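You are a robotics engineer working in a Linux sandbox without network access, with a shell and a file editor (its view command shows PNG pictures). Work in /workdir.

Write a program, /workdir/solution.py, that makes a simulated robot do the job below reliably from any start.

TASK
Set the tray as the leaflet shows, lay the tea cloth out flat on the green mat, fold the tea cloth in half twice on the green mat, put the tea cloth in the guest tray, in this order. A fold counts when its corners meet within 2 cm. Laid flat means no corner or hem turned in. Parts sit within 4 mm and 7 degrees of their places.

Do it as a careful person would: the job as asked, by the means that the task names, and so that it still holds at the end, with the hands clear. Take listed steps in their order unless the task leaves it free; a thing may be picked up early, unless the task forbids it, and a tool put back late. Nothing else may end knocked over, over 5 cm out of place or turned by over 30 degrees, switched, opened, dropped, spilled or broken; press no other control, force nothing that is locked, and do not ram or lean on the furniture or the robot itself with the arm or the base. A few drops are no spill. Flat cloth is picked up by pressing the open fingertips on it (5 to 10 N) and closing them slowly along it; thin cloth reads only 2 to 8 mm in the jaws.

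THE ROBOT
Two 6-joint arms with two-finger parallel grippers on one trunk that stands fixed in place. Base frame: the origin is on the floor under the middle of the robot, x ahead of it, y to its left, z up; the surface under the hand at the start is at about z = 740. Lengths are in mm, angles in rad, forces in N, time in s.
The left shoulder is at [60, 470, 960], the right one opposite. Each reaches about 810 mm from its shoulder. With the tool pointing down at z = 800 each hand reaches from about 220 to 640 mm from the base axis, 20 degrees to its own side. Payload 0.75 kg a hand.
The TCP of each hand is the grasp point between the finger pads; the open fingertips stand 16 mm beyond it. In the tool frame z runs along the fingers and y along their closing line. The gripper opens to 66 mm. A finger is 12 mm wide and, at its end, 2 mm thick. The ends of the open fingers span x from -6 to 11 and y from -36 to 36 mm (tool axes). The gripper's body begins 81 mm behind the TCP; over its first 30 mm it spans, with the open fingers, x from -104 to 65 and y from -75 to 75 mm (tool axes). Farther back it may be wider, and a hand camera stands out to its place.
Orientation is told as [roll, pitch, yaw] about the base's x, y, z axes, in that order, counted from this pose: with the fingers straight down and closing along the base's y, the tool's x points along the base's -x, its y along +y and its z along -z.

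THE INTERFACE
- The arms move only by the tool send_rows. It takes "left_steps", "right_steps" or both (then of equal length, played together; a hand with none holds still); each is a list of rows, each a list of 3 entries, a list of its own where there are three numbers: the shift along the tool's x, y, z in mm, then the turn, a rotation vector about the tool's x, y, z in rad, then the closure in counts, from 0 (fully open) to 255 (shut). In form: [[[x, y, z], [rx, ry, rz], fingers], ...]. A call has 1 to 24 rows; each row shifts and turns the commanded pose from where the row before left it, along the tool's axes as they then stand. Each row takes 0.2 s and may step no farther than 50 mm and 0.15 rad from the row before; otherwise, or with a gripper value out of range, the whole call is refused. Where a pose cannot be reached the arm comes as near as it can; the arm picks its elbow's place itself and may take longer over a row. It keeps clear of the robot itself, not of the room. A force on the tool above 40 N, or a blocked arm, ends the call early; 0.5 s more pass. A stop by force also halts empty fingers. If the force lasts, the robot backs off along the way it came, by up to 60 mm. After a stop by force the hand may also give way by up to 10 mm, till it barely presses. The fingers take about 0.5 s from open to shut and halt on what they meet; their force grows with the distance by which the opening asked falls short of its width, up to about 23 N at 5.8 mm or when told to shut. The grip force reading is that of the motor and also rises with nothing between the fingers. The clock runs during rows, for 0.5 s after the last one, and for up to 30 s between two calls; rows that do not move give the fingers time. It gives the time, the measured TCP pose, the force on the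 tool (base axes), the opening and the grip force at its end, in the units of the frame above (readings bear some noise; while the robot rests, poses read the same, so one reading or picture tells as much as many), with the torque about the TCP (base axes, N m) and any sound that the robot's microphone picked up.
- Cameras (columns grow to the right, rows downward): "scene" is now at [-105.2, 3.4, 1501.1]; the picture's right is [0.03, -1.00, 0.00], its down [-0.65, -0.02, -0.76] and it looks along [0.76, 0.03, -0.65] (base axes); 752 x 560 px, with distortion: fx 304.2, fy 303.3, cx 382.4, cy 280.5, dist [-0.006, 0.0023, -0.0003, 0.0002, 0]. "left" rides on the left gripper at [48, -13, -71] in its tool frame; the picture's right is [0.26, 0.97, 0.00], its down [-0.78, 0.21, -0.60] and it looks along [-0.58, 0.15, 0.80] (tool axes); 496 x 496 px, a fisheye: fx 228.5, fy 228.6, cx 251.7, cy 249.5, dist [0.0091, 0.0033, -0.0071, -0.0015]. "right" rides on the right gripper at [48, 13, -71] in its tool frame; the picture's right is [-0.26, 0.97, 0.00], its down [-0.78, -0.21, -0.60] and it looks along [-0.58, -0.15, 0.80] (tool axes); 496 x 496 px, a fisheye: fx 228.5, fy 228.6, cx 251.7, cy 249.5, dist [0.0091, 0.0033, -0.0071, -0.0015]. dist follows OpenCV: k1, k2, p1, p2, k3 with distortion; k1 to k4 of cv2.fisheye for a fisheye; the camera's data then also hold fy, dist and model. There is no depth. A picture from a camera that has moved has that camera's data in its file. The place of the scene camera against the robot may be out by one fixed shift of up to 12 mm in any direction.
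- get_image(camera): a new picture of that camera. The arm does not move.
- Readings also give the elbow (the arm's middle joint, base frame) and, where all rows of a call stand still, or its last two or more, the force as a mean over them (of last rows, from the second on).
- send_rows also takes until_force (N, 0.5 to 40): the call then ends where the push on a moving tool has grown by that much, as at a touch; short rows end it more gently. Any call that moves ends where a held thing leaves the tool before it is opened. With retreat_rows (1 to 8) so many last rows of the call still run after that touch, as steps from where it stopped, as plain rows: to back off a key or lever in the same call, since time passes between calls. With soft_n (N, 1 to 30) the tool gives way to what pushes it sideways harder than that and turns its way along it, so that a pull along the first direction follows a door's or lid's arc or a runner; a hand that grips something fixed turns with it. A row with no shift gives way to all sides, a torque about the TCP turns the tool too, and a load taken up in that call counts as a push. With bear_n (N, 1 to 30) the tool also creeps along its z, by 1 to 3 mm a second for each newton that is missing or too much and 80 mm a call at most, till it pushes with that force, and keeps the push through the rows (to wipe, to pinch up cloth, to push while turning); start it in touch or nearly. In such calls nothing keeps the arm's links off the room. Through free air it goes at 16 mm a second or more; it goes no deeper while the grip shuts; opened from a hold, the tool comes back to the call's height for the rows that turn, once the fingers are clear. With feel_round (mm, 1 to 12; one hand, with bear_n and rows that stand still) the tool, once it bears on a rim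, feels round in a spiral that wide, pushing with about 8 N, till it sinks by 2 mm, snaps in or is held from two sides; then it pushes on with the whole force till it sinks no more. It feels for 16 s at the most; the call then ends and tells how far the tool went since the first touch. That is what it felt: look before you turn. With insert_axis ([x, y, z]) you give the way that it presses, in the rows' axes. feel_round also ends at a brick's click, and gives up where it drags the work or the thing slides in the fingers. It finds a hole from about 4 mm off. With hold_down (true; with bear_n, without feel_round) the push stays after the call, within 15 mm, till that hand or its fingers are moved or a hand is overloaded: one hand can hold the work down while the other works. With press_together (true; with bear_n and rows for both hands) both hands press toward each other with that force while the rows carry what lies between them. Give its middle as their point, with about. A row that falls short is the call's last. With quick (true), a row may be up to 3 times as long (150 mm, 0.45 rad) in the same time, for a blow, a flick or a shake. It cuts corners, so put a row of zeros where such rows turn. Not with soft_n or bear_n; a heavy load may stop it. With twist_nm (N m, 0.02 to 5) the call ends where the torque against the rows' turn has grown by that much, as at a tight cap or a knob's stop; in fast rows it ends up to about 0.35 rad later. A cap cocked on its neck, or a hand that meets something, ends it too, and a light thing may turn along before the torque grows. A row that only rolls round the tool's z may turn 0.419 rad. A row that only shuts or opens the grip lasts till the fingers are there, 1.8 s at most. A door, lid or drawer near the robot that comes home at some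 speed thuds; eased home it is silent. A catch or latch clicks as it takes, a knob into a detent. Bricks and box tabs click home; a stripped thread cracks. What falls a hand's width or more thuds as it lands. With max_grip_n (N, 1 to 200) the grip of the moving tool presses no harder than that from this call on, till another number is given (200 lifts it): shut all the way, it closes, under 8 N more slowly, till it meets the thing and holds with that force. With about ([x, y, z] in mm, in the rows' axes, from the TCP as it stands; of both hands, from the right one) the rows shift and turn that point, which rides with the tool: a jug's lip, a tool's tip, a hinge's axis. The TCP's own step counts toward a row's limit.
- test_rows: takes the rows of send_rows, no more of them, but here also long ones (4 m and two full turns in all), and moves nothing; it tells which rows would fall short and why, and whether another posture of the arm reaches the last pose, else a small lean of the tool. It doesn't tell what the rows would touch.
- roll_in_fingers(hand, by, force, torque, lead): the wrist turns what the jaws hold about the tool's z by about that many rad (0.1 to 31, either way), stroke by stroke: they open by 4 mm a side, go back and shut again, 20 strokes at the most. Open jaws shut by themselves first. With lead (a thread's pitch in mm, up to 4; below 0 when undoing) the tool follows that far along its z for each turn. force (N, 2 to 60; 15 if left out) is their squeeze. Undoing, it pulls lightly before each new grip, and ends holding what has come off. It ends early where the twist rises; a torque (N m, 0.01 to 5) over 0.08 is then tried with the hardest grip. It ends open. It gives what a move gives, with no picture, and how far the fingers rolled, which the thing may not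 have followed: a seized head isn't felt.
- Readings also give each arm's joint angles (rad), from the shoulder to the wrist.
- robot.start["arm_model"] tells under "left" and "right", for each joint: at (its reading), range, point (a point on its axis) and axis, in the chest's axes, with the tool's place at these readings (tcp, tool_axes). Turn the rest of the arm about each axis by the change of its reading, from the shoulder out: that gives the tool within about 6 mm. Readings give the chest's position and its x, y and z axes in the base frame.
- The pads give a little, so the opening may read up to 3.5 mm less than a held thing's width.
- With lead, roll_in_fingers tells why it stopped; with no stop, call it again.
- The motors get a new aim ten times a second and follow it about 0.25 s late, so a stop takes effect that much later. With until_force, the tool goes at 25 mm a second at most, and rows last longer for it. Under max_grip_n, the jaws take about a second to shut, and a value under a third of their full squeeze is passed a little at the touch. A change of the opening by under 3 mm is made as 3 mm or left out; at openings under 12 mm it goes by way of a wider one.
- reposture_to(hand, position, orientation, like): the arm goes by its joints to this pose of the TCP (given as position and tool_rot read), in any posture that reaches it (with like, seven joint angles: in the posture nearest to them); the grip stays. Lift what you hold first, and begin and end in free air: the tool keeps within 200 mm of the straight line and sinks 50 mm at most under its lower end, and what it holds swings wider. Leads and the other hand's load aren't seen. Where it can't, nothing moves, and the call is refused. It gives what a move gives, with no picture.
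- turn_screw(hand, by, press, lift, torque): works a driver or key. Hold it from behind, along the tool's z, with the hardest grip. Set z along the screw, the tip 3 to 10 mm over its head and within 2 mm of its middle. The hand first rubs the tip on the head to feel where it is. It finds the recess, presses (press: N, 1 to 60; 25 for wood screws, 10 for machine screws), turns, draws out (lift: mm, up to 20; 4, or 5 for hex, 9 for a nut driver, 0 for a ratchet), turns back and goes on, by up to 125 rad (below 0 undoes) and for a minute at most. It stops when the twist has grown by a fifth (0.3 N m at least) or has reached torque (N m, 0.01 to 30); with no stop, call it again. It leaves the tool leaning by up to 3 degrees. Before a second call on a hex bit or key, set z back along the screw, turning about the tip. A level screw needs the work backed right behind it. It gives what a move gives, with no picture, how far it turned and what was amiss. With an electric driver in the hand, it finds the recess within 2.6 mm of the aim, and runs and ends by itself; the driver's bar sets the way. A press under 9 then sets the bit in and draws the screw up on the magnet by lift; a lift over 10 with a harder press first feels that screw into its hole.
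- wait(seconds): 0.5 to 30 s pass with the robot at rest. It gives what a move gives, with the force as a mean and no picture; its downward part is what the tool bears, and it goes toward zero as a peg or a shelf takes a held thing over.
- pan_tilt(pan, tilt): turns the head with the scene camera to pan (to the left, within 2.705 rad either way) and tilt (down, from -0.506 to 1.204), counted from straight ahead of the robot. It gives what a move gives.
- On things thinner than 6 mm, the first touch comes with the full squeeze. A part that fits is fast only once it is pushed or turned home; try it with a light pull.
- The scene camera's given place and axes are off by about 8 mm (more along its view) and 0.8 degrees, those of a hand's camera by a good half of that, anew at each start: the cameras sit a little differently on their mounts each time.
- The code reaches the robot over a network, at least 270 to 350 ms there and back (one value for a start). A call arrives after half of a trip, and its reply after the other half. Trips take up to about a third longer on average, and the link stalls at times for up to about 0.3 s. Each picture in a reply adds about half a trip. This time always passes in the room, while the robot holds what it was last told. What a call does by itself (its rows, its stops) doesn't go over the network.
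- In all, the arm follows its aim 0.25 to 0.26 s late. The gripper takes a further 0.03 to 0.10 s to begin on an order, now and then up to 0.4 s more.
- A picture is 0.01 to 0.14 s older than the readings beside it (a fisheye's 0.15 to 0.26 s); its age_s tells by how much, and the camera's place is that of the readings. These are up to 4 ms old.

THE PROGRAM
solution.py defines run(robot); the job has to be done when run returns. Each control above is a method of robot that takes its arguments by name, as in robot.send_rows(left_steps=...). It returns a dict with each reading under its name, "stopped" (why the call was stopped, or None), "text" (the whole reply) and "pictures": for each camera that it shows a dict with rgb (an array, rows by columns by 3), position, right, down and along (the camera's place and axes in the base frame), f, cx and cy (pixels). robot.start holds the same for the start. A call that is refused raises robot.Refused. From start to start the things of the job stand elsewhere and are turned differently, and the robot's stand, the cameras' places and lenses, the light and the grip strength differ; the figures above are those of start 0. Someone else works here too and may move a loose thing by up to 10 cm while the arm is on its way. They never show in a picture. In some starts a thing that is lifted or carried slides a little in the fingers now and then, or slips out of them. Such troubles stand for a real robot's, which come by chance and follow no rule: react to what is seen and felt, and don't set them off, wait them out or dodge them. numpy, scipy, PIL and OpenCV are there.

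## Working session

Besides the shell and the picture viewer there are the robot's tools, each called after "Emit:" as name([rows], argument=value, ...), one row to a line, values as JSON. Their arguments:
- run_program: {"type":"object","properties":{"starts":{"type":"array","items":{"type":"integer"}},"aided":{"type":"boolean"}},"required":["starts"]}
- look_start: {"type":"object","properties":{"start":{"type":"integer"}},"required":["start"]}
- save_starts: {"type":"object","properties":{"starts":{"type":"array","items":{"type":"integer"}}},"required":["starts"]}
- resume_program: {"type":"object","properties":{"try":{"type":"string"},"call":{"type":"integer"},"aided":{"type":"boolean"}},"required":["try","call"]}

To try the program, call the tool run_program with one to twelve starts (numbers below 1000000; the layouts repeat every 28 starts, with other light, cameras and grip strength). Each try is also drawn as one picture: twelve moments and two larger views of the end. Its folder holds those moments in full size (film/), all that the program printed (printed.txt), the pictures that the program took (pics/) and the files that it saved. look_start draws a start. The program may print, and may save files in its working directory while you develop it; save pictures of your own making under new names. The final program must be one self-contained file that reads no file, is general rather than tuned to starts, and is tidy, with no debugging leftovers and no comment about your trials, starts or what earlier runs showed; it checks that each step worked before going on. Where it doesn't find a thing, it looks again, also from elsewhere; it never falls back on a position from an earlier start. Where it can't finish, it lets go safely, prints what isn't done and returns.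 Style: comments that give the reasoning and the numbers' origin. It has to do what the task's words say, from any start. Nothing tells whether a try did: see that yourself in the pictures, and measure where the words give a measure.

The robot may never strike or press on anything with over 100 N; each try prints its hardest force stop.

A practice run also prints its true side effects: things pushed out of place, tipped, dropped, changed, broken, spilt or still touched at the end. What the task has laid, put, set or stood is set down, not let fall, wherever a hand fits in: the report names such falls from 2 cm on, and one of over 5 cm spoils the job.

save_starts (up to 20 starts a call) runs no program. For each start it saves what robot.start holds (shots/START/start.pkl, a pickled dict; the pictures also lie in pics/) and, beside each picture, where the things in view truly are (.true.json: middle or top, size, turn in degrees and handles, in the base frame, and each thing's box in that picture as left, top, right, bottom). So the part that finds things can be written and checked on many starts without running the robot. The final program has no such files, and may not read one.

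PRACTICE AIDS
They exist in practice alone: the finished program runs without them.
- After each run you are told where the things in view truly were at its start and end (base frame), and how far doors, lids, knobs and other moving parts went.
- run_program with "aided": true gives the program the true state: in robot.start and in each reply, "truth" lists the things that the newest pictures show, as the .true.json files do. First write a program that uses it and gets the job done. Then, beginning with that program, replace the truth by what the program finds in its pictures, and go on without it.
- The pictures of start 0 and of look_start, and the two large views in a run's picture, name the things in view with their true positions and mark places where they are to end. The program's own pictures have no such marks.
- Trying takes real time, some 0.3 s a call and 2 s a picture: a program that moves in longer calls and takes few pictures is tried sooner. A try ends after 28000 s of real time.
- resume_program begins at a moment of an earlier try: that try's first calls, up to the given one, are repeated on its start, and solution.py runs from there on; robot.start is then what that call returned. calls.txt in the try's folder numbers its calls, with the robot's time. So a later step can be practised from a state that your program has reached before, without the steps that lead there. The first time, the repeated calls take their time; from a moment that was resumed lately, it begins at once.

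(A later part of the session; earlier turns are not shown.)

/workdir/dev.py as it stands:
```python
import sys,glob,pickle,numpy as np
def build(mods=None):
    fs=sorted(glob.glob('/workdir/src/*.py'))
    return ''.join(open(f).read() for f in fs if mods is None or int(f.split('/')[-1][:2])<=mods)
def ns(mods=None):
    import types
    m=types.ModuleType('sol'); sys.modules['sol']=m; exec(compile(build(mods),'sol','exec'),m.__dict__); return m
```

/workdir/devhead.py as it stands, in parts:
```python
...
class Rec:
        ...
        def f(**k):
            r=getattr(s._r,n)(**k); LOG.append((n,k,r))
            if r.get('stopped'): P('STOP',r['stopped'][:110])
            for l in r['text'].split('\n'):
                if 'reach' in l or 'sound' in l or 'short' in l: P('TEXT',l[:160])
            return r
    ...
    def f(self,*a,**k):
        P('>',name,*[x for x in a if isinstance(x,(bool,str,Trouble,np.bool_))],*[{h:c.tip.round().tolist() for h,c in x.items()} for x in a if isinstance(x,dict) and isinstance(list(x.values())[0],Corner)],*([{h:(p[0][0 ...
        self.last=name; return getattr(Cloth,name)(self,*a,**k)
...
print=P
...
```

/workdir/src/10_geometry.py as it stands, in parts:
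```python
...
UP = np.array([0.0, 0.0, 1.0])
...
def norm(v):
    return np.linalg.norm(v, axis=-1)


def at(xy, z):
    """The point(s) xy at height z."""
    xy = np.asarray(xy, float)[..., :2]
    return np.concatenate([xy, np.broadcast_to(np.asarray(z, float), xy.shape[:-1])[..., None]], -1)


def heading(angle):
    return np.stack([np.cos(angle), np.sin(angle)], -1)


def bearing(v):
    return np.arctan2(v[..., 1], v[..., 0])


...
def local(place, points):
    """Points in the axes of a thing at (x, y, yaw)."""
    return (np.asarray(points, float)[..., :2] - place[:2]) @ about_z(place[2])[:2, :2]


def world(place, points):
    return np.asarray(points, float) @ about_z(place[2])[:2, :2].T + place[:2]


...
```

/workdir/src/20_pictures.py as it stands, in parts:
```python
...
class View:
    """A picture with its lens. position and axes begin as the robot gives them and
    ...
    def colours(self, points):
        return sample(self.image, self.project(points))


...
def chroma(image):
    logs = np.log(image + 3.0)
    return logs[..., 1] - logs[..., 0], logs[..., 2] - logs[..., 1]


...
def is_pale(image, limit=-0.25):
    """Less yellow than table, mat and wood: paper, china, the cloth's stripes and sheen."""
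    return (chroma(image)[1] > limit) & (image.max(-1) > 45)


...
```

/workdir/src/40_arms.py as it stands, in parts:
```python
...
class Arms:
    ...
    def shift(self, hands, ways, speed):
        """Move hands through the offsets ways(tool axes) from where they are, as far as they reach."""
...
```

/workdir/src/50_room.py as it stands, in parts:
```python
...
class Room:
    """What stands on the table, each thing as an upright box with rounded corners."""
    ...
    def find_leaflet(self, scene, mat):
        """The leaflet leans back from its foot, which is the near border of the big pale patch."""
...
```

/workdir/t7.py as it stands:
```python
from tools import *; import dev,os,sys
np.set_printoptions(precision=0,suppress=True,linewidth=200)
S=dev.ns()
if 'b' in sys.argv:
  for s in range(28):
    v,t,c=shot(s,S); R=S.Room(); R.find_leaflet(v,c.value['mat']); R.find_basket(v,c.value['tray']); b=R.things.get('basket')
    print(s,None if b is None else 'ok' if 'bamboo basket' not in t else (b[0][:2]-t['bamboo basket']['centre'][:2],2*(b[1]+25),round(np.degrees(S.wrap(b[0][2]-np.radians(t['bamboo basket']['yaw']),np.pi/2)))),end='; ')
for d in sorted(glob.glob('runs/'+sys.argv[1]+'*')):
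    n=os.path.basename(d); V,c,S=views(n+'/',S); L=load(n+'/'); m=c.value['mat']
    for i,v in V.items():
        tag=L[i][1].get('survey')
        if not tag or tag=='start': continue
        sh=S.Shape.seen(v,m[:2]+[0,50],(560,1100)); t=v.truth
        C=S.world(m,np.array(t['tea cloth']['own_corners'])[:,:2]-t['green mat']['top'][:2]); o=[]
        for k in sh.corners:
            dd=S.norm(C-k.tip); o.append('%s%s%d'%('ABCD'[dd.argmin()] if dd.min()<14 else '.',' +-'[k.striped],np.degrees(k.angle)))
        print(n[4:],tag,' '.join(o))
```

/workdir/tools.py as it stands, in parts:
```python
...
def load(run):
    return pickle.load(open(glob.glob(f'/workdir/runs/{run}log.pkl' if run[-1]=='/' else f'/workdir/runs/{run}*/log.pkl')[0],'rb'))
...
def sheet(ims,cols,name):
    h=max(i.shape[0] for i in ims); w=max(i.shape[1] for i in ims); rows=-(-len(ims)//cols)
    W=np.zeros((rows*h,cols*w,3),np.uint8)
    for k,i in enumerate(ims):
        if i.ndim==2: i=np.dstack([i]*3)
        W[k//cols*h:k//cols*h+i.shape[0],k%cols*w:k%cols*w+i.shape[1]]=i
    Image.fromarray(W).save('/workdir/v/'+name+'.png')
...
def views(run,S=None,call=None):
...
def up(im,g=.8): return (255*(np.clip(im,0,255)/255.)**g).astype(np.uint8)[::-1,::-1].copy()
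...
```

```bash
cd /workdir; cat > t6.py <<'EOF'
"cache calibrated views with true part places"
from tools import *
import dev,os
S=dev.ns(); out=[]
for run in ['083_start%d/'%s for s in (1,2,8,9,14,16,17,18,21,22,26)]+['035_start%d/'%s for s in (1,2,8,9,16,17,21,26)]+['032_start%d/'%s for s in (1,2,8,18,22,26)]:
    V,c,_=views(run,S); T={}
    for i,v in V.items():
        if i<40: T.update(v.truth)
    m=T['green mat']['top'][:2]
    true={n:S.world(c.value['mat'],np.array(T[n]['centre'][:2])-m) for n in('drip bowl','tea mug','tea infuser','mug lid','guest tray')}
    out.append((run,true,c.value,[(i,{k:x for k,x in v.__dict__.items() if k!='image'},np.float16(v.image)) for i,v in V.items() if i<36]))
pickle.dump(out,open('/tmp/parts.pkl','wb'))
EOF
timeout 500 python3 t6.py 2>&1; cat > pl.py <<'EOF'
from tools import *
import dev
S=dev.ns(); np.set_printoptions(precision=2,suppress=True,linewidth=200)
D=[]
for run,true,val,vs in pickle.load(open('/tmp/parts.pkl','rb')):
    W={}
    for i,d,im in vs:
        v=S.View.__new__(S.View); v.__dict__.update(d); v.image=np.float32(im); W[i]=v
    D.append((run,true,val,W))
TOP={'drip bowl':770,'tea mug':814,'tea infuser':789,'mug lid':752}
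EOF
cat > /tmp/t.py <<'EOF'
from pl import *
ims=[]
for n,z in TOP.items():
  for run,true,val,W in D[:11]:
    v=[v for v in W.values() if v.name=='scene'][-1]
    g=np.moveaxis(np.mgrid[-70:70:1.,-70:70:1.],0,-1); ims.append(up(v.colours(S.at(true[n]+g,z)),.8))
    g=g[S.norm(g)<12]; c=v.colours(S.at(true[n]+g,z)); a,b=S.chroma(c); print(n,run,np.median(c,0).round(),'%.2f %.2f'%(np.median(a),np.median(b)))
run,true,val,W=D[0]; print([(i,v.name) for i,v in W.items()])
for n,z in TOP.items():
  for run,true,val,W in D[:11]:
    v=min([v for v in W.values() if v.name=='left'],key=lambda v:S.norm(v.position-S.at(true[n],z)))
    g=np.moveaxis(np.mgrid[-70:70:1.,-70:70:1.],0,-1); ims.append(up(v.colours(S.at(true[n]+g,z)),.8))
sheet(ims,11,'a')
EOF
cp /tmp/t.py t7.py; python3 t7.py 2>&1
```

```text
drip bowl 083_start1/ [61. 23.  8.] -0.89 -0.86
drip bowl 083_start2/ [57. 20.  7.] -0.93 -0.89
drip bowl 083_start8/ [56. 28. 18.] -0.63 -0.41
drip bowl 083_start9/ [62. 28. 13.] -0.76 -0.62
drip bowl 083_start14/ [56. 23. 10.] -0.82 -0.68
drip bowl 083_start16/ [62. 30. 15.] -0.69 -0.57
drip bowl 083_start17/ [56. 24. 10.] -0.79 -0.69
drip bowl 083_start18/ [60. 28. 15.] -0.71 -0.52
drip bowl 083_start21/ [61. 26. 13.] -0.80 -0.62
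drip bowl 083_start22/ [63. 28. 14.] -0.75 -0.57
drip bowl 083_start26/ [55. 26. 13.] -0.71 -0.62
tea mug 083_start1/ [73. 70. 55.] -0.04 -0.23
tea mug 083_start2/ [81. 77. 59.] -0.06 -0.25
tea mug 083_start8/ [80. 76. 58.] -0.06 -0.26
tea mug 083_start9/ [85. 81. 63.] -0.05 -0.24
tea mug 083_start14/ [82. 77. 60.] -0.07 -0.24
tea mug 083_start16/ [85. 80. 61.] -0.06 -0.26
tea mug 083_start17/ [79. 75. 58.] -0.05 -0.24
tea mug 083_start18/ [83. 78. 60.] -0.05 -0.25
tea mug 083_start21/ [77. 72. 55.] -0.06 -0.26
tea mug 083_start22/ [80. 76. 60.] -0.06 -0.22
tea mug 083_start26/ [77. 72. 55.] -0.06 -0.26
tea infuser 083_start1/ [79. 73. 56.] -0.07 -0.25
tea infuser 083_start2/ [77. 70. 52.] -0.09 -0.29
tea infuser 083_start8/ [74. 69. 52.] -0.07 -0.27
tea infuser 083_start9/ [79. 73. 54.] -0.09 -0.28
tea infuser 083_start14/ [73. 66. 50.] -0.09 -0.27
tea infuser 083_start16/ [75. 69. 52.] -0.08 -0.27
tea infuser 083_start17/ [79. 73. 56.] -0.08 -0.25
tea infuser 083_start18/ [75. 69. 52.] -0.08 -0.28
tea infuser 083_start21/ [72. 66. 49.] -0.08 -0.29
tea infuser 083_start22/ [79. 72. 56.] -0.08 -0.25
tea infuser 083_start26/ [76. 71. 54.] -0.06 -0.28
mug lid 083_start1/ [56. 79. 54.] 0.34 -0.37
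mug lid 083_start2/ [63. 90. 64.] 0.34 -0.33
mug lid 083_start8/ [63. 89. 63.] 0.33 -0.33
mug lid 083_start9/ [62. 88. 62.] 0.34 -0.33
mug lid 083_start14/ [63. 88. 62.] 0.32 -0.34
mug lid 083_start16/ [61. 84. 59.] 0.32 -0.35
mug lid 083_start17/ [57. 80. 54.] 0.33 -0.38
mug lid 083_start18/ [57. 81. 56.] 0.34 -0.36
mug lid 083_start21/ [60. 85. 59.] 0.34 -0.35
mug lid 083_start22/ [67. 95. 69.] 0.35 -0.31
mug lid 083_start26/ [62. 85. 59.] 0.32 -0.35
[(4, 'scene'), (7, 'left'), (8, 'right'), (11, 'left'), (12, 'right'), (15, 'left'), (16, 'right'), (19, 'left'), (20, 'right'), (23, 'left'), (24, 'right'), (27, 'left'), (28, 'right'), (30, 'scene'), (32, 'scene'), (35, 'left')]
```

View /workdir/v/a.png

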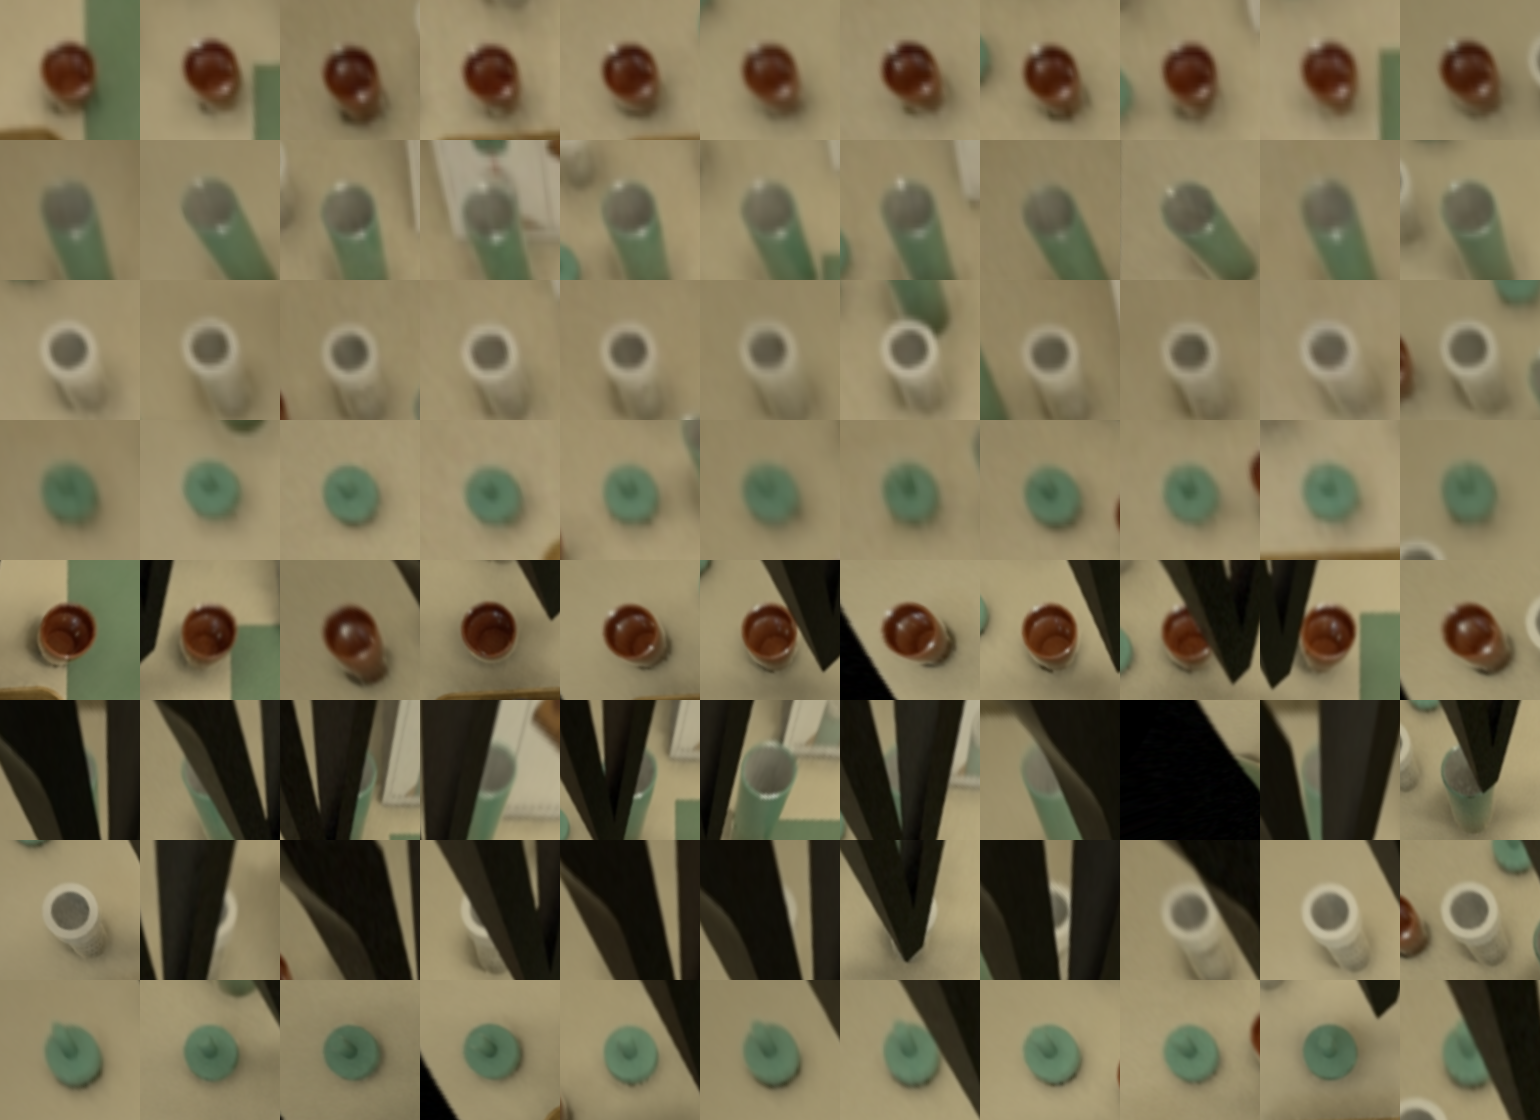

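```bash
cd /workdir; cat > t7.py <<'EOF'
from pl import *
g=np.moveaxis(np.mgrid[30:170:.25,-115:115:.25],0,-1); acc={}
for run,true,val,W in D:
    for i,v in W.items():
        if v.name=='right' and i in(8,12,16) or v.name=='scene' and i==30:
            im=v.colours(S.at(S.world(val['tray'],g),756)); im[im.max(-1)<35]=np.nan; acc.setdefault(i,[]).append(im)
            if run==D[0][0]: print(i,S.local(val['tray'],v.position),v.position[2])
ims=[]
for i,a in acc.items():
    im=up(np.nan_to_num(np.nanmedian(a,0))*1.5,1.)
    for (x,y,r) in((103,50,20),(103,-50,30)):
        for t in np.arange(0,6.28,.2): cv2.circle(im,(int((115-y-r*np.sin(t))*4),int((170-x-r*np.cos(t))*4)),1,(0,255,255),-1)
    ims.append(im)
sheet(ims,2,'a')
print(np.array([S.local(val['tray'],true['guest tray']) for run,true,val,W in D]).T)
EOF
python3 -W ignore t7.py 2>&1
```

```text
8 [-158.39   36.98] 1049.8936181106772
12 [-66.84  45.98] 993.1981246002113
16 [-189.22   82.26] 975.4915777691058
30 [-576.17  390.72] 1482.2378039132996
[[-0.18 -0.17  0.14  0.02 -0.13  0.05 -0.18 -0.21  0.28 -0.03  0.06 -0.24 -0.18  0.12 -0.18  0.01 -0.3   0.23  0.14 -0.22 -0.18  0.08 -0.29  0.04  0.11]
 [-0.3  -0.19 -0.25  0.05 -0.34 -0.24 -0.18 -0.2  -0.06 -0.38 -0.34 -0.31 -0.21 -0.23 -0.03 -0.23 -0.16 -0.04 -0.32 -0.31 -0.23 -0.21 -0.16 -0.32 -0.29]]
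```

View /workdir/v/a.png

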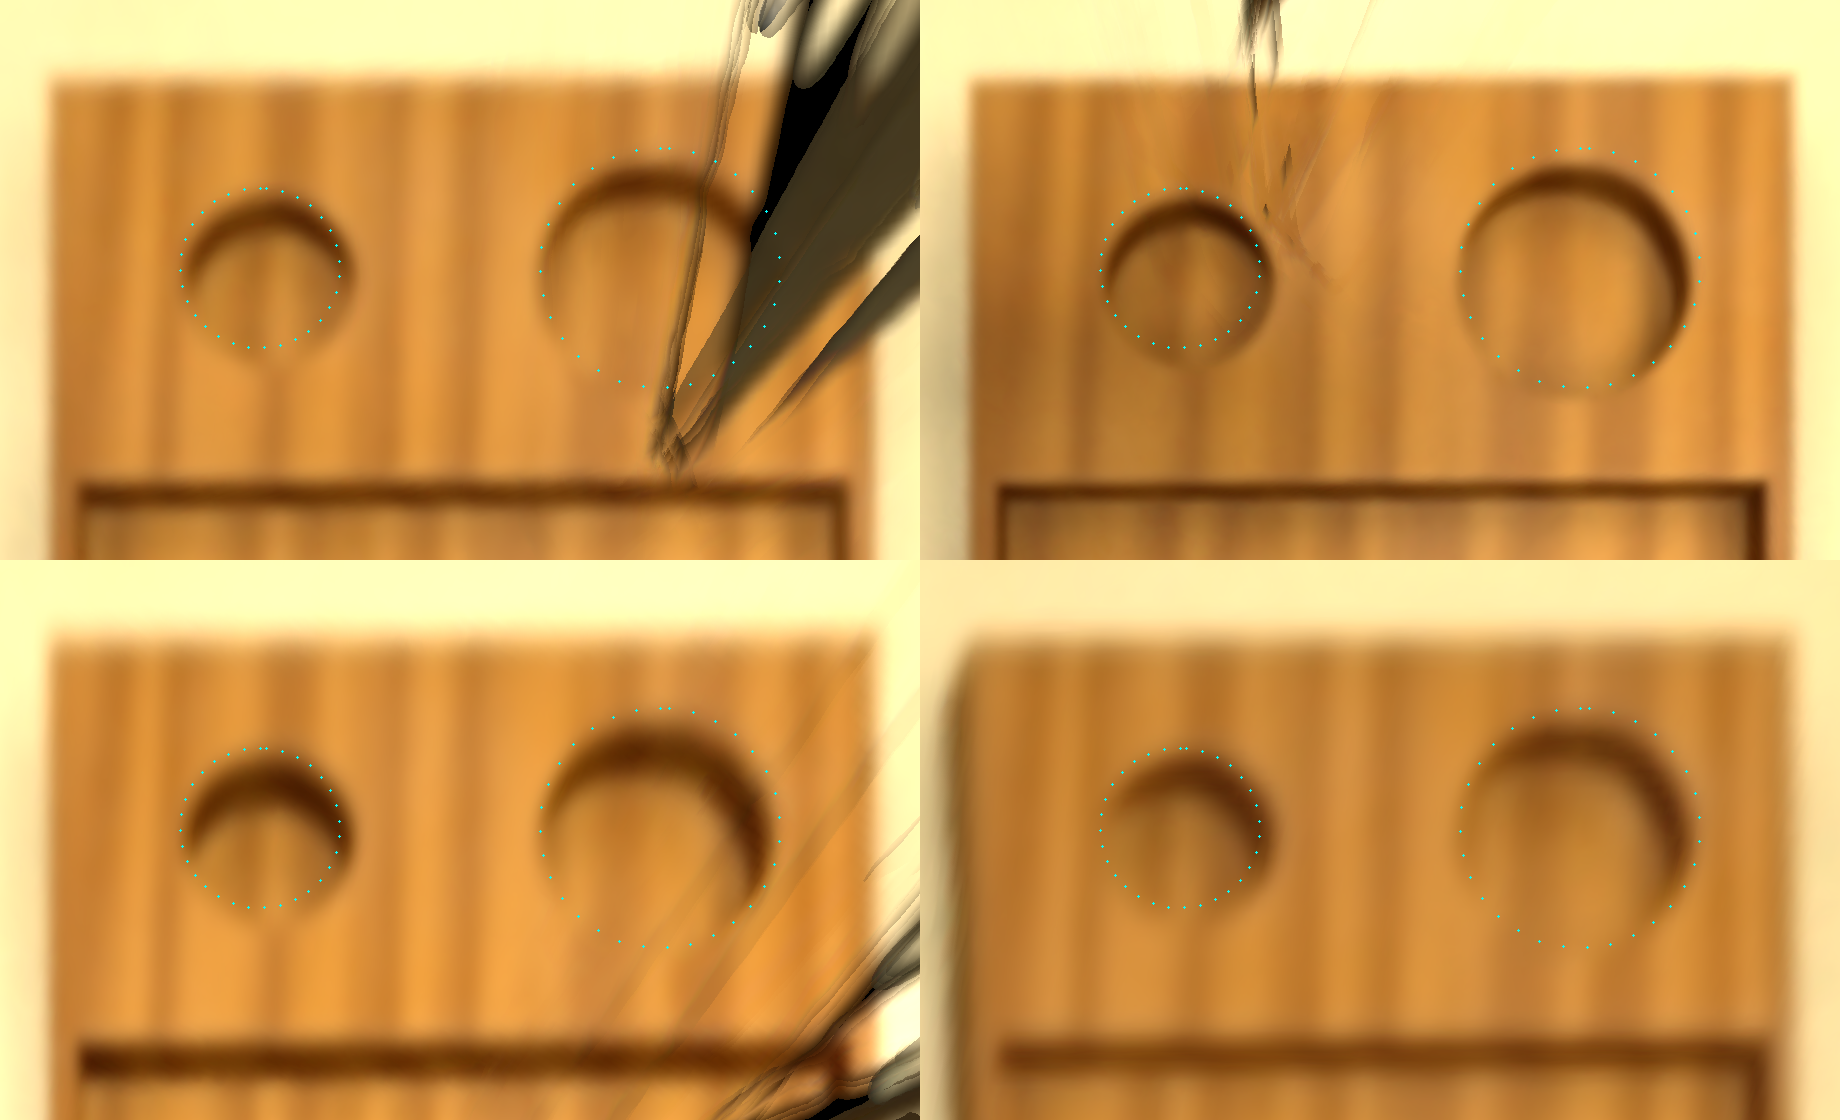

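```bash
cd /workdir; cat > src/60_seeing_parts.py <<'EOF'


# ------------------------------------------------------ seeing the tray's parts
# All four parts are round and 56 mm wide. A part's spot is the middle of its underside.

PART_WIDTH = 56.0
ALL_ROUND = np.arange(12) * np.pi / 6       # bearings, counted from the line of sight
NEAR_SIDE = np.pi + np.array([-0.7, -0.35, 0.0, 0.35, 0.7])
FAR_SIDE = np.linspace(-1.6, 1.6, 7)


def greenness(colours):
    return chroma(colours)[0]


def redness(colours):
    return -chroma(colours)[0]


def darkness(colours):
    return -np.log(colours.sum(-1) + 9)


def is_grey(colours):
    a, b = chroma(colours)
    return (a > -0.2) & (a < 0.08) & (b > -0.36) & (b < 0) & (colours[..., 0] > 35)


def is_teal(colours, least=0.25):
    a, b = chroma(colours)
    return (a > least) & (b < -0.1) & (colours[..., 1] > 45)


def is_red(colours):
    return (redness(colours) > 0.56) & (colours[..., 0] > 25)


# Each of these rates from 0 to 1 how much spots look like one part. see(radius, height, bearings)
# gives the colours round them.

def like_bowl(see):
    return is_red(see(19, 30)).mean(-1) - is_red(see(37, 30, FAR_SIDE)).mean(-1)


def like_mug(see):
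    inside, beyond = see(18, 74), see(35, 74, FAR_SIDE)
    stands_out = abs(np.log((beyond + 3) / (inside.mean(-2, keepdims=True) + 3))).max(-1) > 0.2
    wall = np.maximum(is_teal(see(28, 62, NEAR_SIDE), 0.2).mean(-1), is_teal(see(27, 74), 0.15).mean(-1))
    return is_grey(inside).mean(-1) * wall * (0.4 + 0.6 * stands_out.mean(-1)) * (1 - like_infuser(see))


def like_infuser(see):
    hole, flange = see(12, 49), see(24, 49)
    contrast = darkness(hole).mean(-1, keepdims=True) - darkness(flange)
    return is_grey(hole).mean(-1) * (np.clip(contrast / 0.35, 0, 1) * is_grey(flange)).mean(-1) ** 2


def like_lid(see):
    return is_teal(see(20, 12)).mean(-1) - is_teal(see(37, 12)).mean(-1)


class Part:
    """height: of the whole. rim, radius: the height and size of its clearest circle, across which
    `shade` falls outward; wall: how far that shade goes on down its outside. tips, width: where
    the fingertips hold it, and how wide it is there."""

    def __init__(self, name, like, height, rim, radius, shade, wall, tips, width):
        self.name, self.like, self.height = name, like, height
        self.rim, self.radius, self.shade, self.wall = rim, radius, shade, wall
        self.tips, self.width = tips, width

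    def find(self, view, spots):
        """The one of these spots at which the picture shows this part, or None."""
        sight = bearing(spots - view.position)

        def see(radius, height, bearings=ALL_ROUND):
            return view.colours(spots[:, None] + at(radius * heading(sight[:, None] + bearings), height))

        rating = self.like(see)
        if not len(spots) or rating.max() < 0.6:
            return None
        near = (norm(spots - spots[rating.argmax()]) < 20) & (rating > 0.85 * rating.max())
        return spots[near].mean(0)

    def measure(self, view, spot, looseness=1.0):
        """The spot made exact by the rim in a close picture; None if no such rim is there.
        looseness is how far its height may be from the one given."""
        spot, given = np.array(spot, float), spot[2]
        outward = at(heading(np.arange(72) * np.pi / 36), 0.0)
        for reach in (7.0, 4.0, 2.5, 2.5):
            rim = spot + self.rim * UP + self.radius * outward
            rim[:, 2] -= self.wall * (((view.position - rim) * outward).sum(1) > 0)
            steps = np.arange(-reach, reach + 0.1, 0.25)
            colours = view.colours(rim[:, None] + steps[:, None] * outward[:, None])
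            shade = self.shade(colours)
            fall = shade[:, :-6] - shade[:, 6:]
            weight = np.clip(fall - 0.6 * fall.max(1, keepdims=True), 0, None) + 1e-9
            miss = (weight * steps[3:-3]).sum(1) / weight.sum(1)
            clear = (fall.max(1) > 0.05) & (colours.max(-1).min(1) > 24)
            # A rim that is higher shows farther from the camera on this level.
            slant = (rim - view.position) / (view.position[2] - rim[:, 2:])
            levers = at(outward, (slant * outward).sum(1))[clear]
            fit = least_squares(lambda shift: np.r_[(levers @ shift - miss[clear]) / 3, (spot[2] + shift[2] - given) / looseness / 6],
                                np.zeros(3), loss="cauchy", f_scale=reach / 18)
            spot += fit.x
        self.inliers = (abs(fit.fun[:-1]) < 0.3).sum()
        return spot if self.inliers > 26 else None


BOWL = Part("drip bowl", like_bowl, 30.0, 30.0, 28.0, redness, 3.0, 15.0, 56.0)
MUG = Part("tea mug", like_mug, 74.0, 74.0, 25.5, redness, 0.0, 50.0, 56.0)
INFUSER = Part("tea infuser", like_infuser, 49.0, 49.0, 19.5, darkness, 0.0, 39.0, 56.0)
LID = Part("mug lid", like_lid, 28.0, 12.0, 28.0, greenness, 6.0, 14.5, 16.0)
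PARTS = (BOWL, MUG, INFUSER, LID)       # in the leaflet's order
EOF
cat > t7.py <<'EOF'
from pl import *
import time
for run,true,val,W in D:
    v=[v for v in W.values() if v.name=='scene'][-1]; room=S.Room(); room.find_leaflet(v,val['mat']); out=[]; t=time.time()
    spots=S.at(np.mgrid[230:830:4,-600:640:4].reshape(2,-1).T,740.)
    for p in S.PARTS:
        sight=S.bearing(spots-v.position)
        def see(radius,height,bearings=S.ALL_ROUND): return v.colours(spots[:,None]+S.at(radius*S.heading(sight[:,None]+bearings),height))
        r=p.like(see); d=S.norm(spots[:,:2]-true[p.name]); j=np.argmax(np.where(d>25,r,-1)); f=p.find(v,spots[d<40])
        out.append('%.2f %s | %.2f %s'%(r[d<12].max(),None if f is None else (f[:2]-true[p.name]).round(),r[j],spots[j,:2].astype(int)))
    print(run,*out,'%.1f'%(time.time()-t),sep='  ')
EOF
python3 -W ignore t7.py 2>&1
```

```text
083_start1/  1.00 [-1.  1.] | 0.42 [ 478 -468]  0.80 [1. 2.] | 0.37 [646 384]  1.00 [-1.  1.] | 0.65 [ 814 -112]  0.75 [-5. -0.] | 0.17 [666 396]  1.6
083_start2/  1.00 [1. 1.] | 0.42 [ 506 -192]  0.80 [2. 2.] | 0.44 [542 452]  1.00 [ 3. -1.] | 0.75 [742 228]  1.00 [ 0. -3.] | 0.25 [666 176]  1.4
083_start8/  0.92 [-5.  1.] | 0.42 [ 474 -468]  0.40 None | 0.58 [470 372]  1.00 [-3. -1.] | 0.55 [802 -24]  1.00 [-4. -0.] | 0.25 [482 400]  1.2
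083_start9/  1.00 [-3. -0.] | 0.42 [ 546 -352]  0.80 [-2.  2.] | 0.50 [486 460]  1.00 [-4. -1.] | 0.50 [794 256]  1.00 [-7. -3.] | 0.25 [498 480]  1.1
083_start14/  0.92 [-2.  0.] | 0.42 [ 542 -344]  0.40 None | 0.58 [566 288]  1.00 [-2.  1.] | 0.53 [754  76]  0.92 [-5. -2.] | 0.25 [582 296]  1.2
083_start16/  0.92 [-2.  1.] | 0.33 [602 356]  0.60 [-1. -1.] | 0.37 [618 228]  1.00 [-1.  1.] | 0.50 [794 156]  0.58 None | 0.42 [638 260]  1.2
083_start17/  0.83 [0. 1.] | 0.42 [ 554 -396]  0.60 [-0. -1.] | 0.53 [646 372]  1.00 [-1.  0.] | 0.44 [806 188]  0.58 None | 0.17 [670 392]  1.1
083_start18/  0.92 [-5.  2.] | 0.33 [718 -16]  0.80 [-4. -1.] | 0.33 [574 476]  1.00 [-5. -1.] | 0.58 [806 104]  0.92 [-6. -3.] | 0.33 [602 492]  1.1
083_start21/  1.00 [-2.  1.] | 0.42 [ 546 -448]  0.25 None | 0.47 [546 332]  1.00 [-2. -1.] | 0.68 [814 208]  0.67 [-5. -1.] | 0.17 [582 332]  1.1
083_start22/  0.92 [-1.  2.] | 0.42 [ 550 -344]  0.80 [-1.  1.] | 0.50 [510 376]  1.00 [-1.  0.] | 0.48 [782 124]  0.75 [-3. -1.] | 0.17 [498 368]  1.3
083_start26/  0.92 [1. 3.] | 0.33 [ 554 -440]  0.17 None | 0.47 [662 284]  1.00 [2. 1.] | 0.48 [802 136]  0.50 None | 0.17 [682 300]  1.1
035_start1/  1.00 [-1.  1.] | 0.33 [ 478 -468]  0.80 [-1.  3.] | 0.28 [ 570 -196]  1.00 [-1.  2.] | 0.66 [ 814 -112]  0.75 [-5. -0.] | 0.17 [666 400]  1.2
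035_start2/  1.00 [1. 1.] | 0.33 [ 506 -192]  0.80 [ 5. -0.] | 0.44 [542 452]  1.00 [ 3. -1.] | 0.77 [742 228]  1.00 [ 0. -3.] | 0.25 [666 176]  1.8
035_start8/  0.92 [-6.  0.] | 0.42 [ 542 -344]  0.40 None | 0.58 [470 372]  1.00 [-4. -0.] | 0.57 [802 -28]  1.00 [-4. -2.] | 0.25 [482 388]  1.6
035_start9/  1.00 [-4. -0.] | 0.42 [ 474 -376]  0.60 [-4. -1.] | 0.58 [482 456]  1.00 [-4. -1.] | 0.47 [790 256]  0.75 [-8. -3.] | 0.42 [502 476]  1.2
035_start16/  0.83 [-3.  1.] | 0.33 [602 356]  0.60 [-0. -0.] | 0.29 [614 228]  1.00 [-0.  1.] | 0.49 [794 148]  0.50 None | 0.42 [634 256]  1.2
035_start17/  0.92 [-0.  2.] | 0.42 [ 554 -396]  0.80 [-4.  5.] | 0.47 [646 372]  1.00 [-1.  0.] | 0.48 [806 188]  0.50 None | 0.17 [670 392]  1.3
035_start21/  0.92 [-4. -0.] | 0.42 [ 538 -348]  0.23 None | 0.47 [546 336]  1.00 [-2. -1.] | 0.73 [814 208]  0.58 None | 0.17 [582 332]  1.2
035_start26/  0.92 [1. 5.] | 0.33 [ 554 -440]  0.17 None | 0.47 [662 284]  1.00 [1. 0.] | 0.46 [802 136]  0.50 None | 0.17 [682 300]  1.2
032_start1/  1.00 [-0.  1.] | 0.33 [ 478 -468]  0.80 [-1.  2.] | 0.28 [ 570 -192]  1.00 [-1.  2.] | 0.66 [ 814 -112]  0.75 [-5. -0.] | 0.17 [666 396]  1.4
032_start2/  1.00 [1. 1.] | 0.42 [ 506 -192]  0.80 [4. 1.] | 0.44 [542 452]  1.00 [ 2. -1.] | 0.77 [738 228]  1.00 [ 0. -3.] | 0.17 [526 476]  1.5
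032_start8/  0.92 [-4. -0.] | 0.42 [ 474 -468]  0.40 None | 0.61 [474 372]  1.00 [-3. -1.] | 0.57 [802 -28]  1.00 [-4. -0.] | 0.25 [ 806 -184]  1.4
032_start18/  0.92 [-3.  0.] | 0.33 [602 380]  0.60 [-2. -2.] | 0.47 [574 476]  1.00 [-4. -1.] | 0.57 [810 104]  1.00 [-7. -1.] | 0.25 [610 484]  1.7
032_start22/  0.92 [-1.  2.] | 0.42 [ 550 -344]  0.80 [6. 2.] | 0.47 [490 352]  1.00 [-0. -0.] | 0.50 [782 136]  0.67 [-5. -1.] | 0.17 [498 368]  2.0
032_start26/  0.83 [1. 3.] | 0.33 [ 546 -340]  0.15 None | 0.47 [662 284]  1.00 [2. 1.] | 0.47 [570 236]  0.50 None | 0.17 [690 316]  1.4
```

```bash
cd /workdir; cat > t8.py <<'EOF'
from pl import *
for run,true,val,W in D[:11]:
    v=[v for v in W.values() if v.name=='scene'][-1]; out=[]
    for n,probes in(('tea mug',((12,74,S.ALL_ROUND),(28,62,S.NEAR_SIDE),(28,50,S.NEAR_SIDE),(28,35,S.NEAR_SIDE),(28,20,S.NEAR_SIDE),(45,74,S.FAR_SIDE))),('mug lid',((12,12,S.ALL_ROUND),(20,12,S.ALL_ROUND))),('tea infuser',((24,49,S.ALL_ROUND),))):
        p=S.at(true[n],740); s=S.bearing(p-v.position)
        for r,h,b in probes:
            c=v.colours(p+S.at(r*S.heading(s+b),h)); a,b=S.chroma(c); out.append('%.2f %.2f %3d'%(np.median(a),np.median(b),np.median(c[:,1])))
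    print(*out,sep=' | ')
EOF
python3 t8.py 2>&1
```

```text
-0.04 -0.23  70 | 0.21 -0.39  83 | 0.20 -0.42  83 | 0.18 -0.44  76 | 0.12 -0.47  63 | -0.12 -0.37 107 | 0.32 -0.35  84 | 0.26 -0.36  86 | -0.07 -0.21 149
-0.05 -0.26  78 | 0.21 -0.40  87 | 0.19 -0.42  84 | 0.17 -0.46  77 | 0.11 -0.52  65 | -0.11 -0.35 116 | 0.32 -0.31  97 | 0.27 -0.32 100 | -0.07 -0.21 139
-0.06 -0.26  75 | 0.18 -0.40  88 | 0.16 -0.41  86 | 0.16 -0.43  84 | 0.12 -0.46  74 | -0.12 -0.36 117 | 0.31 -0.31  95 | 0.29 -0.31 100 | -0.07 -0.23 134
-0.05 -0.24  77 | 0.22 -0.42  83 | 0.21 -0.43  82 | 0.19 -0.46  79 | 0.15 -0.49  68 | -0.08 -0.21 139 | 0.32 -0.31  95 | 0.27 -0.31 100 | -0.07 -0.21 144
-0.07 -0.25  74 | 0.19 -0.41  89 | 0.15 -0.40  88 | 0.12 -0.44  83 | 0.09 -0.47  73 | -0.12 -0.35 122 | 0.29 -0.32  96 | 0.25 -0.32 102 | -0.08 -0.23 140
-0.06 -0.26  77 | 0.23 -0.40  83 | 0.22 -0.42  82 | 0.17 -0.45  78 | 0.11 -0.46  70 | -0.11 -0.35 126 | 0.30 -0.33  90 | 0.24 -0.33  94 | -0.07 -0.24 131
-0.05 -0.25  75 | 0.20 -0.40  81 | 0.20 -0.40  78 | 0.15 -0.44  73 | 0.01 -0.49  72 | -0.12 -0.36 118 | 0.30 -0.34  90 | 0.25 -0.34  93 | -0.06 -0.19 154
-0.05 -0.26  73 | 0.20 -0.41  82 | 0.20 -0.45  78 | 0.18 -0.47  75 | 0.15 -0.49  69 | -0.12 -0.37 110 | 0.32 -0.33  89 | 0.26 -0.33  94 | -0.08 -0.23 130
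-0.06 -0.26  69 | 0.16 -0.40  86 | 0.15 -0.41  85 | 0.13 -0.43  80 | 0.09 -0.47  73 | -0.10 -0.33 121 | 0.31 -0.32  94 | 0.25 -0.33  98 | -0.08 -0.24 133
-0.05 -0.23  74 | 0.23 -0.39  87 | 0.21 -0.43  85 | 0.18 -0.45  82 | 0.15 -0.47  70 | -0.12 -0.35 115 | 0.32 -0.29 102 | 0.28 -0.29 103 | -0.07 -0.19 142
-0.05 -0.26  71 | 0.16 -0.39  83 | 0.13 -0.40  82 | 0.09 -0.43  79 | 0.05 -0.46  76 | -0.10 -0.35 125 | 0.31 -0.33  91 | 0.25 -0.33  92 | -0.06 -0.22 143
```

```bash
cd /workdir; python3 - <<'EOF'
p='src/60_seeing_parts.py'; s=open(p).read()
s=s.replace("return (a > -0.2) & (a < 0.08) & (b > -0.36) & (b < 0) & (colours[..., 0] > 35)","return (abs(a + 0.05) < 0.11) & (a + b > -0.39) & (b < 0) & (colours[..., 0] > 35)")
s=s.replace('''def is_teal(colours, least=0.25):
    a, b = chroma(colours)
    return (a > least) & (b < -0.1) & (colours[..., 1] > 45)''','''def is_teal(colours):
    a, b = chroma(colours)
    return (a > 0.15) & (a + b > -0.15) & (b < -0.1) & (colours[..., 1] > 45)''')
s=s.replace("wall = np.maximum(is_teal(see(28, 62, NEAR_SIDE), 0.2).mean(-1), is_teal(see(27, 74), 0.15).mean(-1))","wall = (greenness(see(28, 62, NEAR_SIDE)) > 0.06).mean(-1)")
s=s.replace("see(18, 74), see(35, 74, FAR_SIDE)","see(16, 74), see(35, 74, FAR_SIDE)").replace("is_teal(see(20, 12))","is_teal(see(18, 12))")
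s=s.replace("is_grey(hole).mean(-1) * (np.clip(contrast / 0.35, 0, 1) * is_grey(flange)).mean(-1) ** 2","is_pale(hole, -0.36).mean(-1) * (np.clip(contrast / 0.35, 0, 1) * is_grey(flange)).mean(-1) ** 2")
open(p,'w').write(s)
EOF
sed -i 's/        out.append(/        r2=np.where(room.beside("leaflet",spots)>30,r,-1); j=np.argmax(np.where(d>25,r2,-1)); out.append(/' t7.py; python3 -W ignore t7.py 2>&1 | head -19
```

```text
083_start1/  1.00 [-1.  1.] | 0.42 [ 478 -468]  1.00 [3. 3.] | 0.76 [594 -68]  1.00 [-1.  1.] | 0.37 [678 124]  1.00 [-3.  2.] | 0.25 [670 404]  1.5
083_start2/  1.00 [1. 1.] | 0.42 [ 506 -192]  1.00 [6. 2.] | 0.98 [554 156]  1.00 [ 2. -2.] | 0.30 [814 184]  1.00 [ 0. -3.] | 0.25 [662 488]  1.9
083_start8/  0.92 [-5.  1.] | 0.42 [ 474 -468]  1.00 [1. 0.] | 0.46 [ 562 -228]  1.00 [-5. -1.] | 0.40 [662  80]  1.00 [-5. -1.] | 0.33 [482 388]  1.9
083_start9/  1.00 [-3. -0.] | 0.42 [ 546 -352]  1.00 [0. 1.] | 0.50 [ 562 -144]  1.00 [-4. -1.] | 0.39 [722 240]  1.00 [-7. -3.] | 0.33 [502 476]  1.3
083_start14/  0.92 [-2.  0.] | 0.42 [ 542 -344]  1.00 [ 1. -0.] | 0.38 [ 562 -228]  1.00 [-2.  0.] | 0.38 [630 208]  1.00 [-5. -2.] | 0.25 [578 304]  2.0
083_start16/  0.92 [-2.  1.] | 0.33 [602 356]  1.00 [ 1. -0.] | 0.45 [298 196]  1.00 [-1.  1.] | 0.36 [718 148]  1.00 [-5. -1.] | 0.42 [646 260]  1.4
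083_start17/  0.83 [0. 1.] | 0.42 [ 554 -396]  1.00 [3. 2.] | 0.42 [338 336]  1.00 [-1.  0.] | 0.38 [730 172]  1.00 [-5. -1.] | 0.25 [670 388]  1.6
083_start18/  0.92 [-5.  2.] | 0.25 [ 474 -268]  1.00 [1. 1.] | 0.42 [ 562 -140]  1.00 [-5. -2.] | 0.35 [666 196]  1.00 [-6. -2.] | 0.33 [598 504]  1.4
083_start21/  1.00 [-2.  1.] | 0.42 [ 546 -448]  1.00 [3. 2.] | 0.75 [594  92]  1.00 [-3. -1.] | 0.42 [638 140]  1.00 [-4. -1.] | 0.25 [570 340]  1.4
083_start22/  0.92 [-1.  2.] | 0.42 [ 550 -344]  1.00 [1. 2.] | 0.49 [490 352]  1.00 [-1.  0.] | 0.40 [706 124]  1.00 [-3. -1.] | 0.42 [770 348]  1.5
083_start26/  0.92 [1. 3.] | 0.33 [ 554 -440]  1.00 [5. 2.] | 0.46 [ 566 -224]  1.00 [2. 1.] | 0.35 [726 124]  1.00 [-4.  1.] | 0.25 [686 304]  2.2
035_start1/  1.00 [-1.  1.] | 0.33 [ 478 -468]  1.00 [3. 3.] | 0.83 [594 -60]  1.00 [-1.  2.] | 0.29 [674 120]  1.00 [-4.  1.] | 0.25 [670 404]  1.5
035_start2/  1.00 [1. 1.] | 0.33 [ 506 -192]  1.00 [5. 0.] | 0.98 [554 152]  1.00 [ 1. -1.] | 0.30 [810 188]  1.00 [ 0. -3.] | 0.25 [662 488]  1.7
035_start8/  0.92 [-6.  0.] | 0.42 [ 542 -344]  1.00 [1. 1.] | 0.42 [462 368]  1.00 [-5. -0.] | 0.37 [662  80]  1.00 [-5. -2.] | 0.33 [482 388]  1.1
035_start9/  1.00 [-4. -0.] | 0.42 [ 474 -376]  1.00 [1. 2.] | 0.42 [ 558 -144]  1.00 [-4. -1.] | 0.39 [722 244]  1.00 [-7. -4.] | 0.33 [498 476]  1.1
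035_start16/  0.83 [-3.  1.] | 0.33 [602 356]  1.00 [ 1. -0.] | 0.45 [298 196]  1.00 [-0.  1.] | 0.36 [718 148]  1.00 [-4. -2.] | 0.42 [642 260]  1.2
035_start17/  0.92 [-0.  2.] | 0.42 [ 554 -396]  1.00 [4. 2.] | 0.42 [338 336]  1.00 [-1.  0.] | 0.41 [698 276]  1.00 [-4. -1.] | 0.17 [670 392]  1.1
035_start21/  0.92 [-4. -0.] | 0.42 [ 538 -348]  1.00 [2. 2.] | 0.74 [590  88]  1.00 [-4. -1.] | 0.38 [458 456]  1.00 [-5. -1.] | 0.25 [566 348]  1.4
035_start26/  0.92 [1. 5.] | 0.33 [ 554 -440]  1.00 [6. 2.] | 0.46 [ 562 -228]  1.00 [1. 1.] | 0.36 [722 128]  1.00 [-2.  1.] | 0.17 [686 296]  1.3
```

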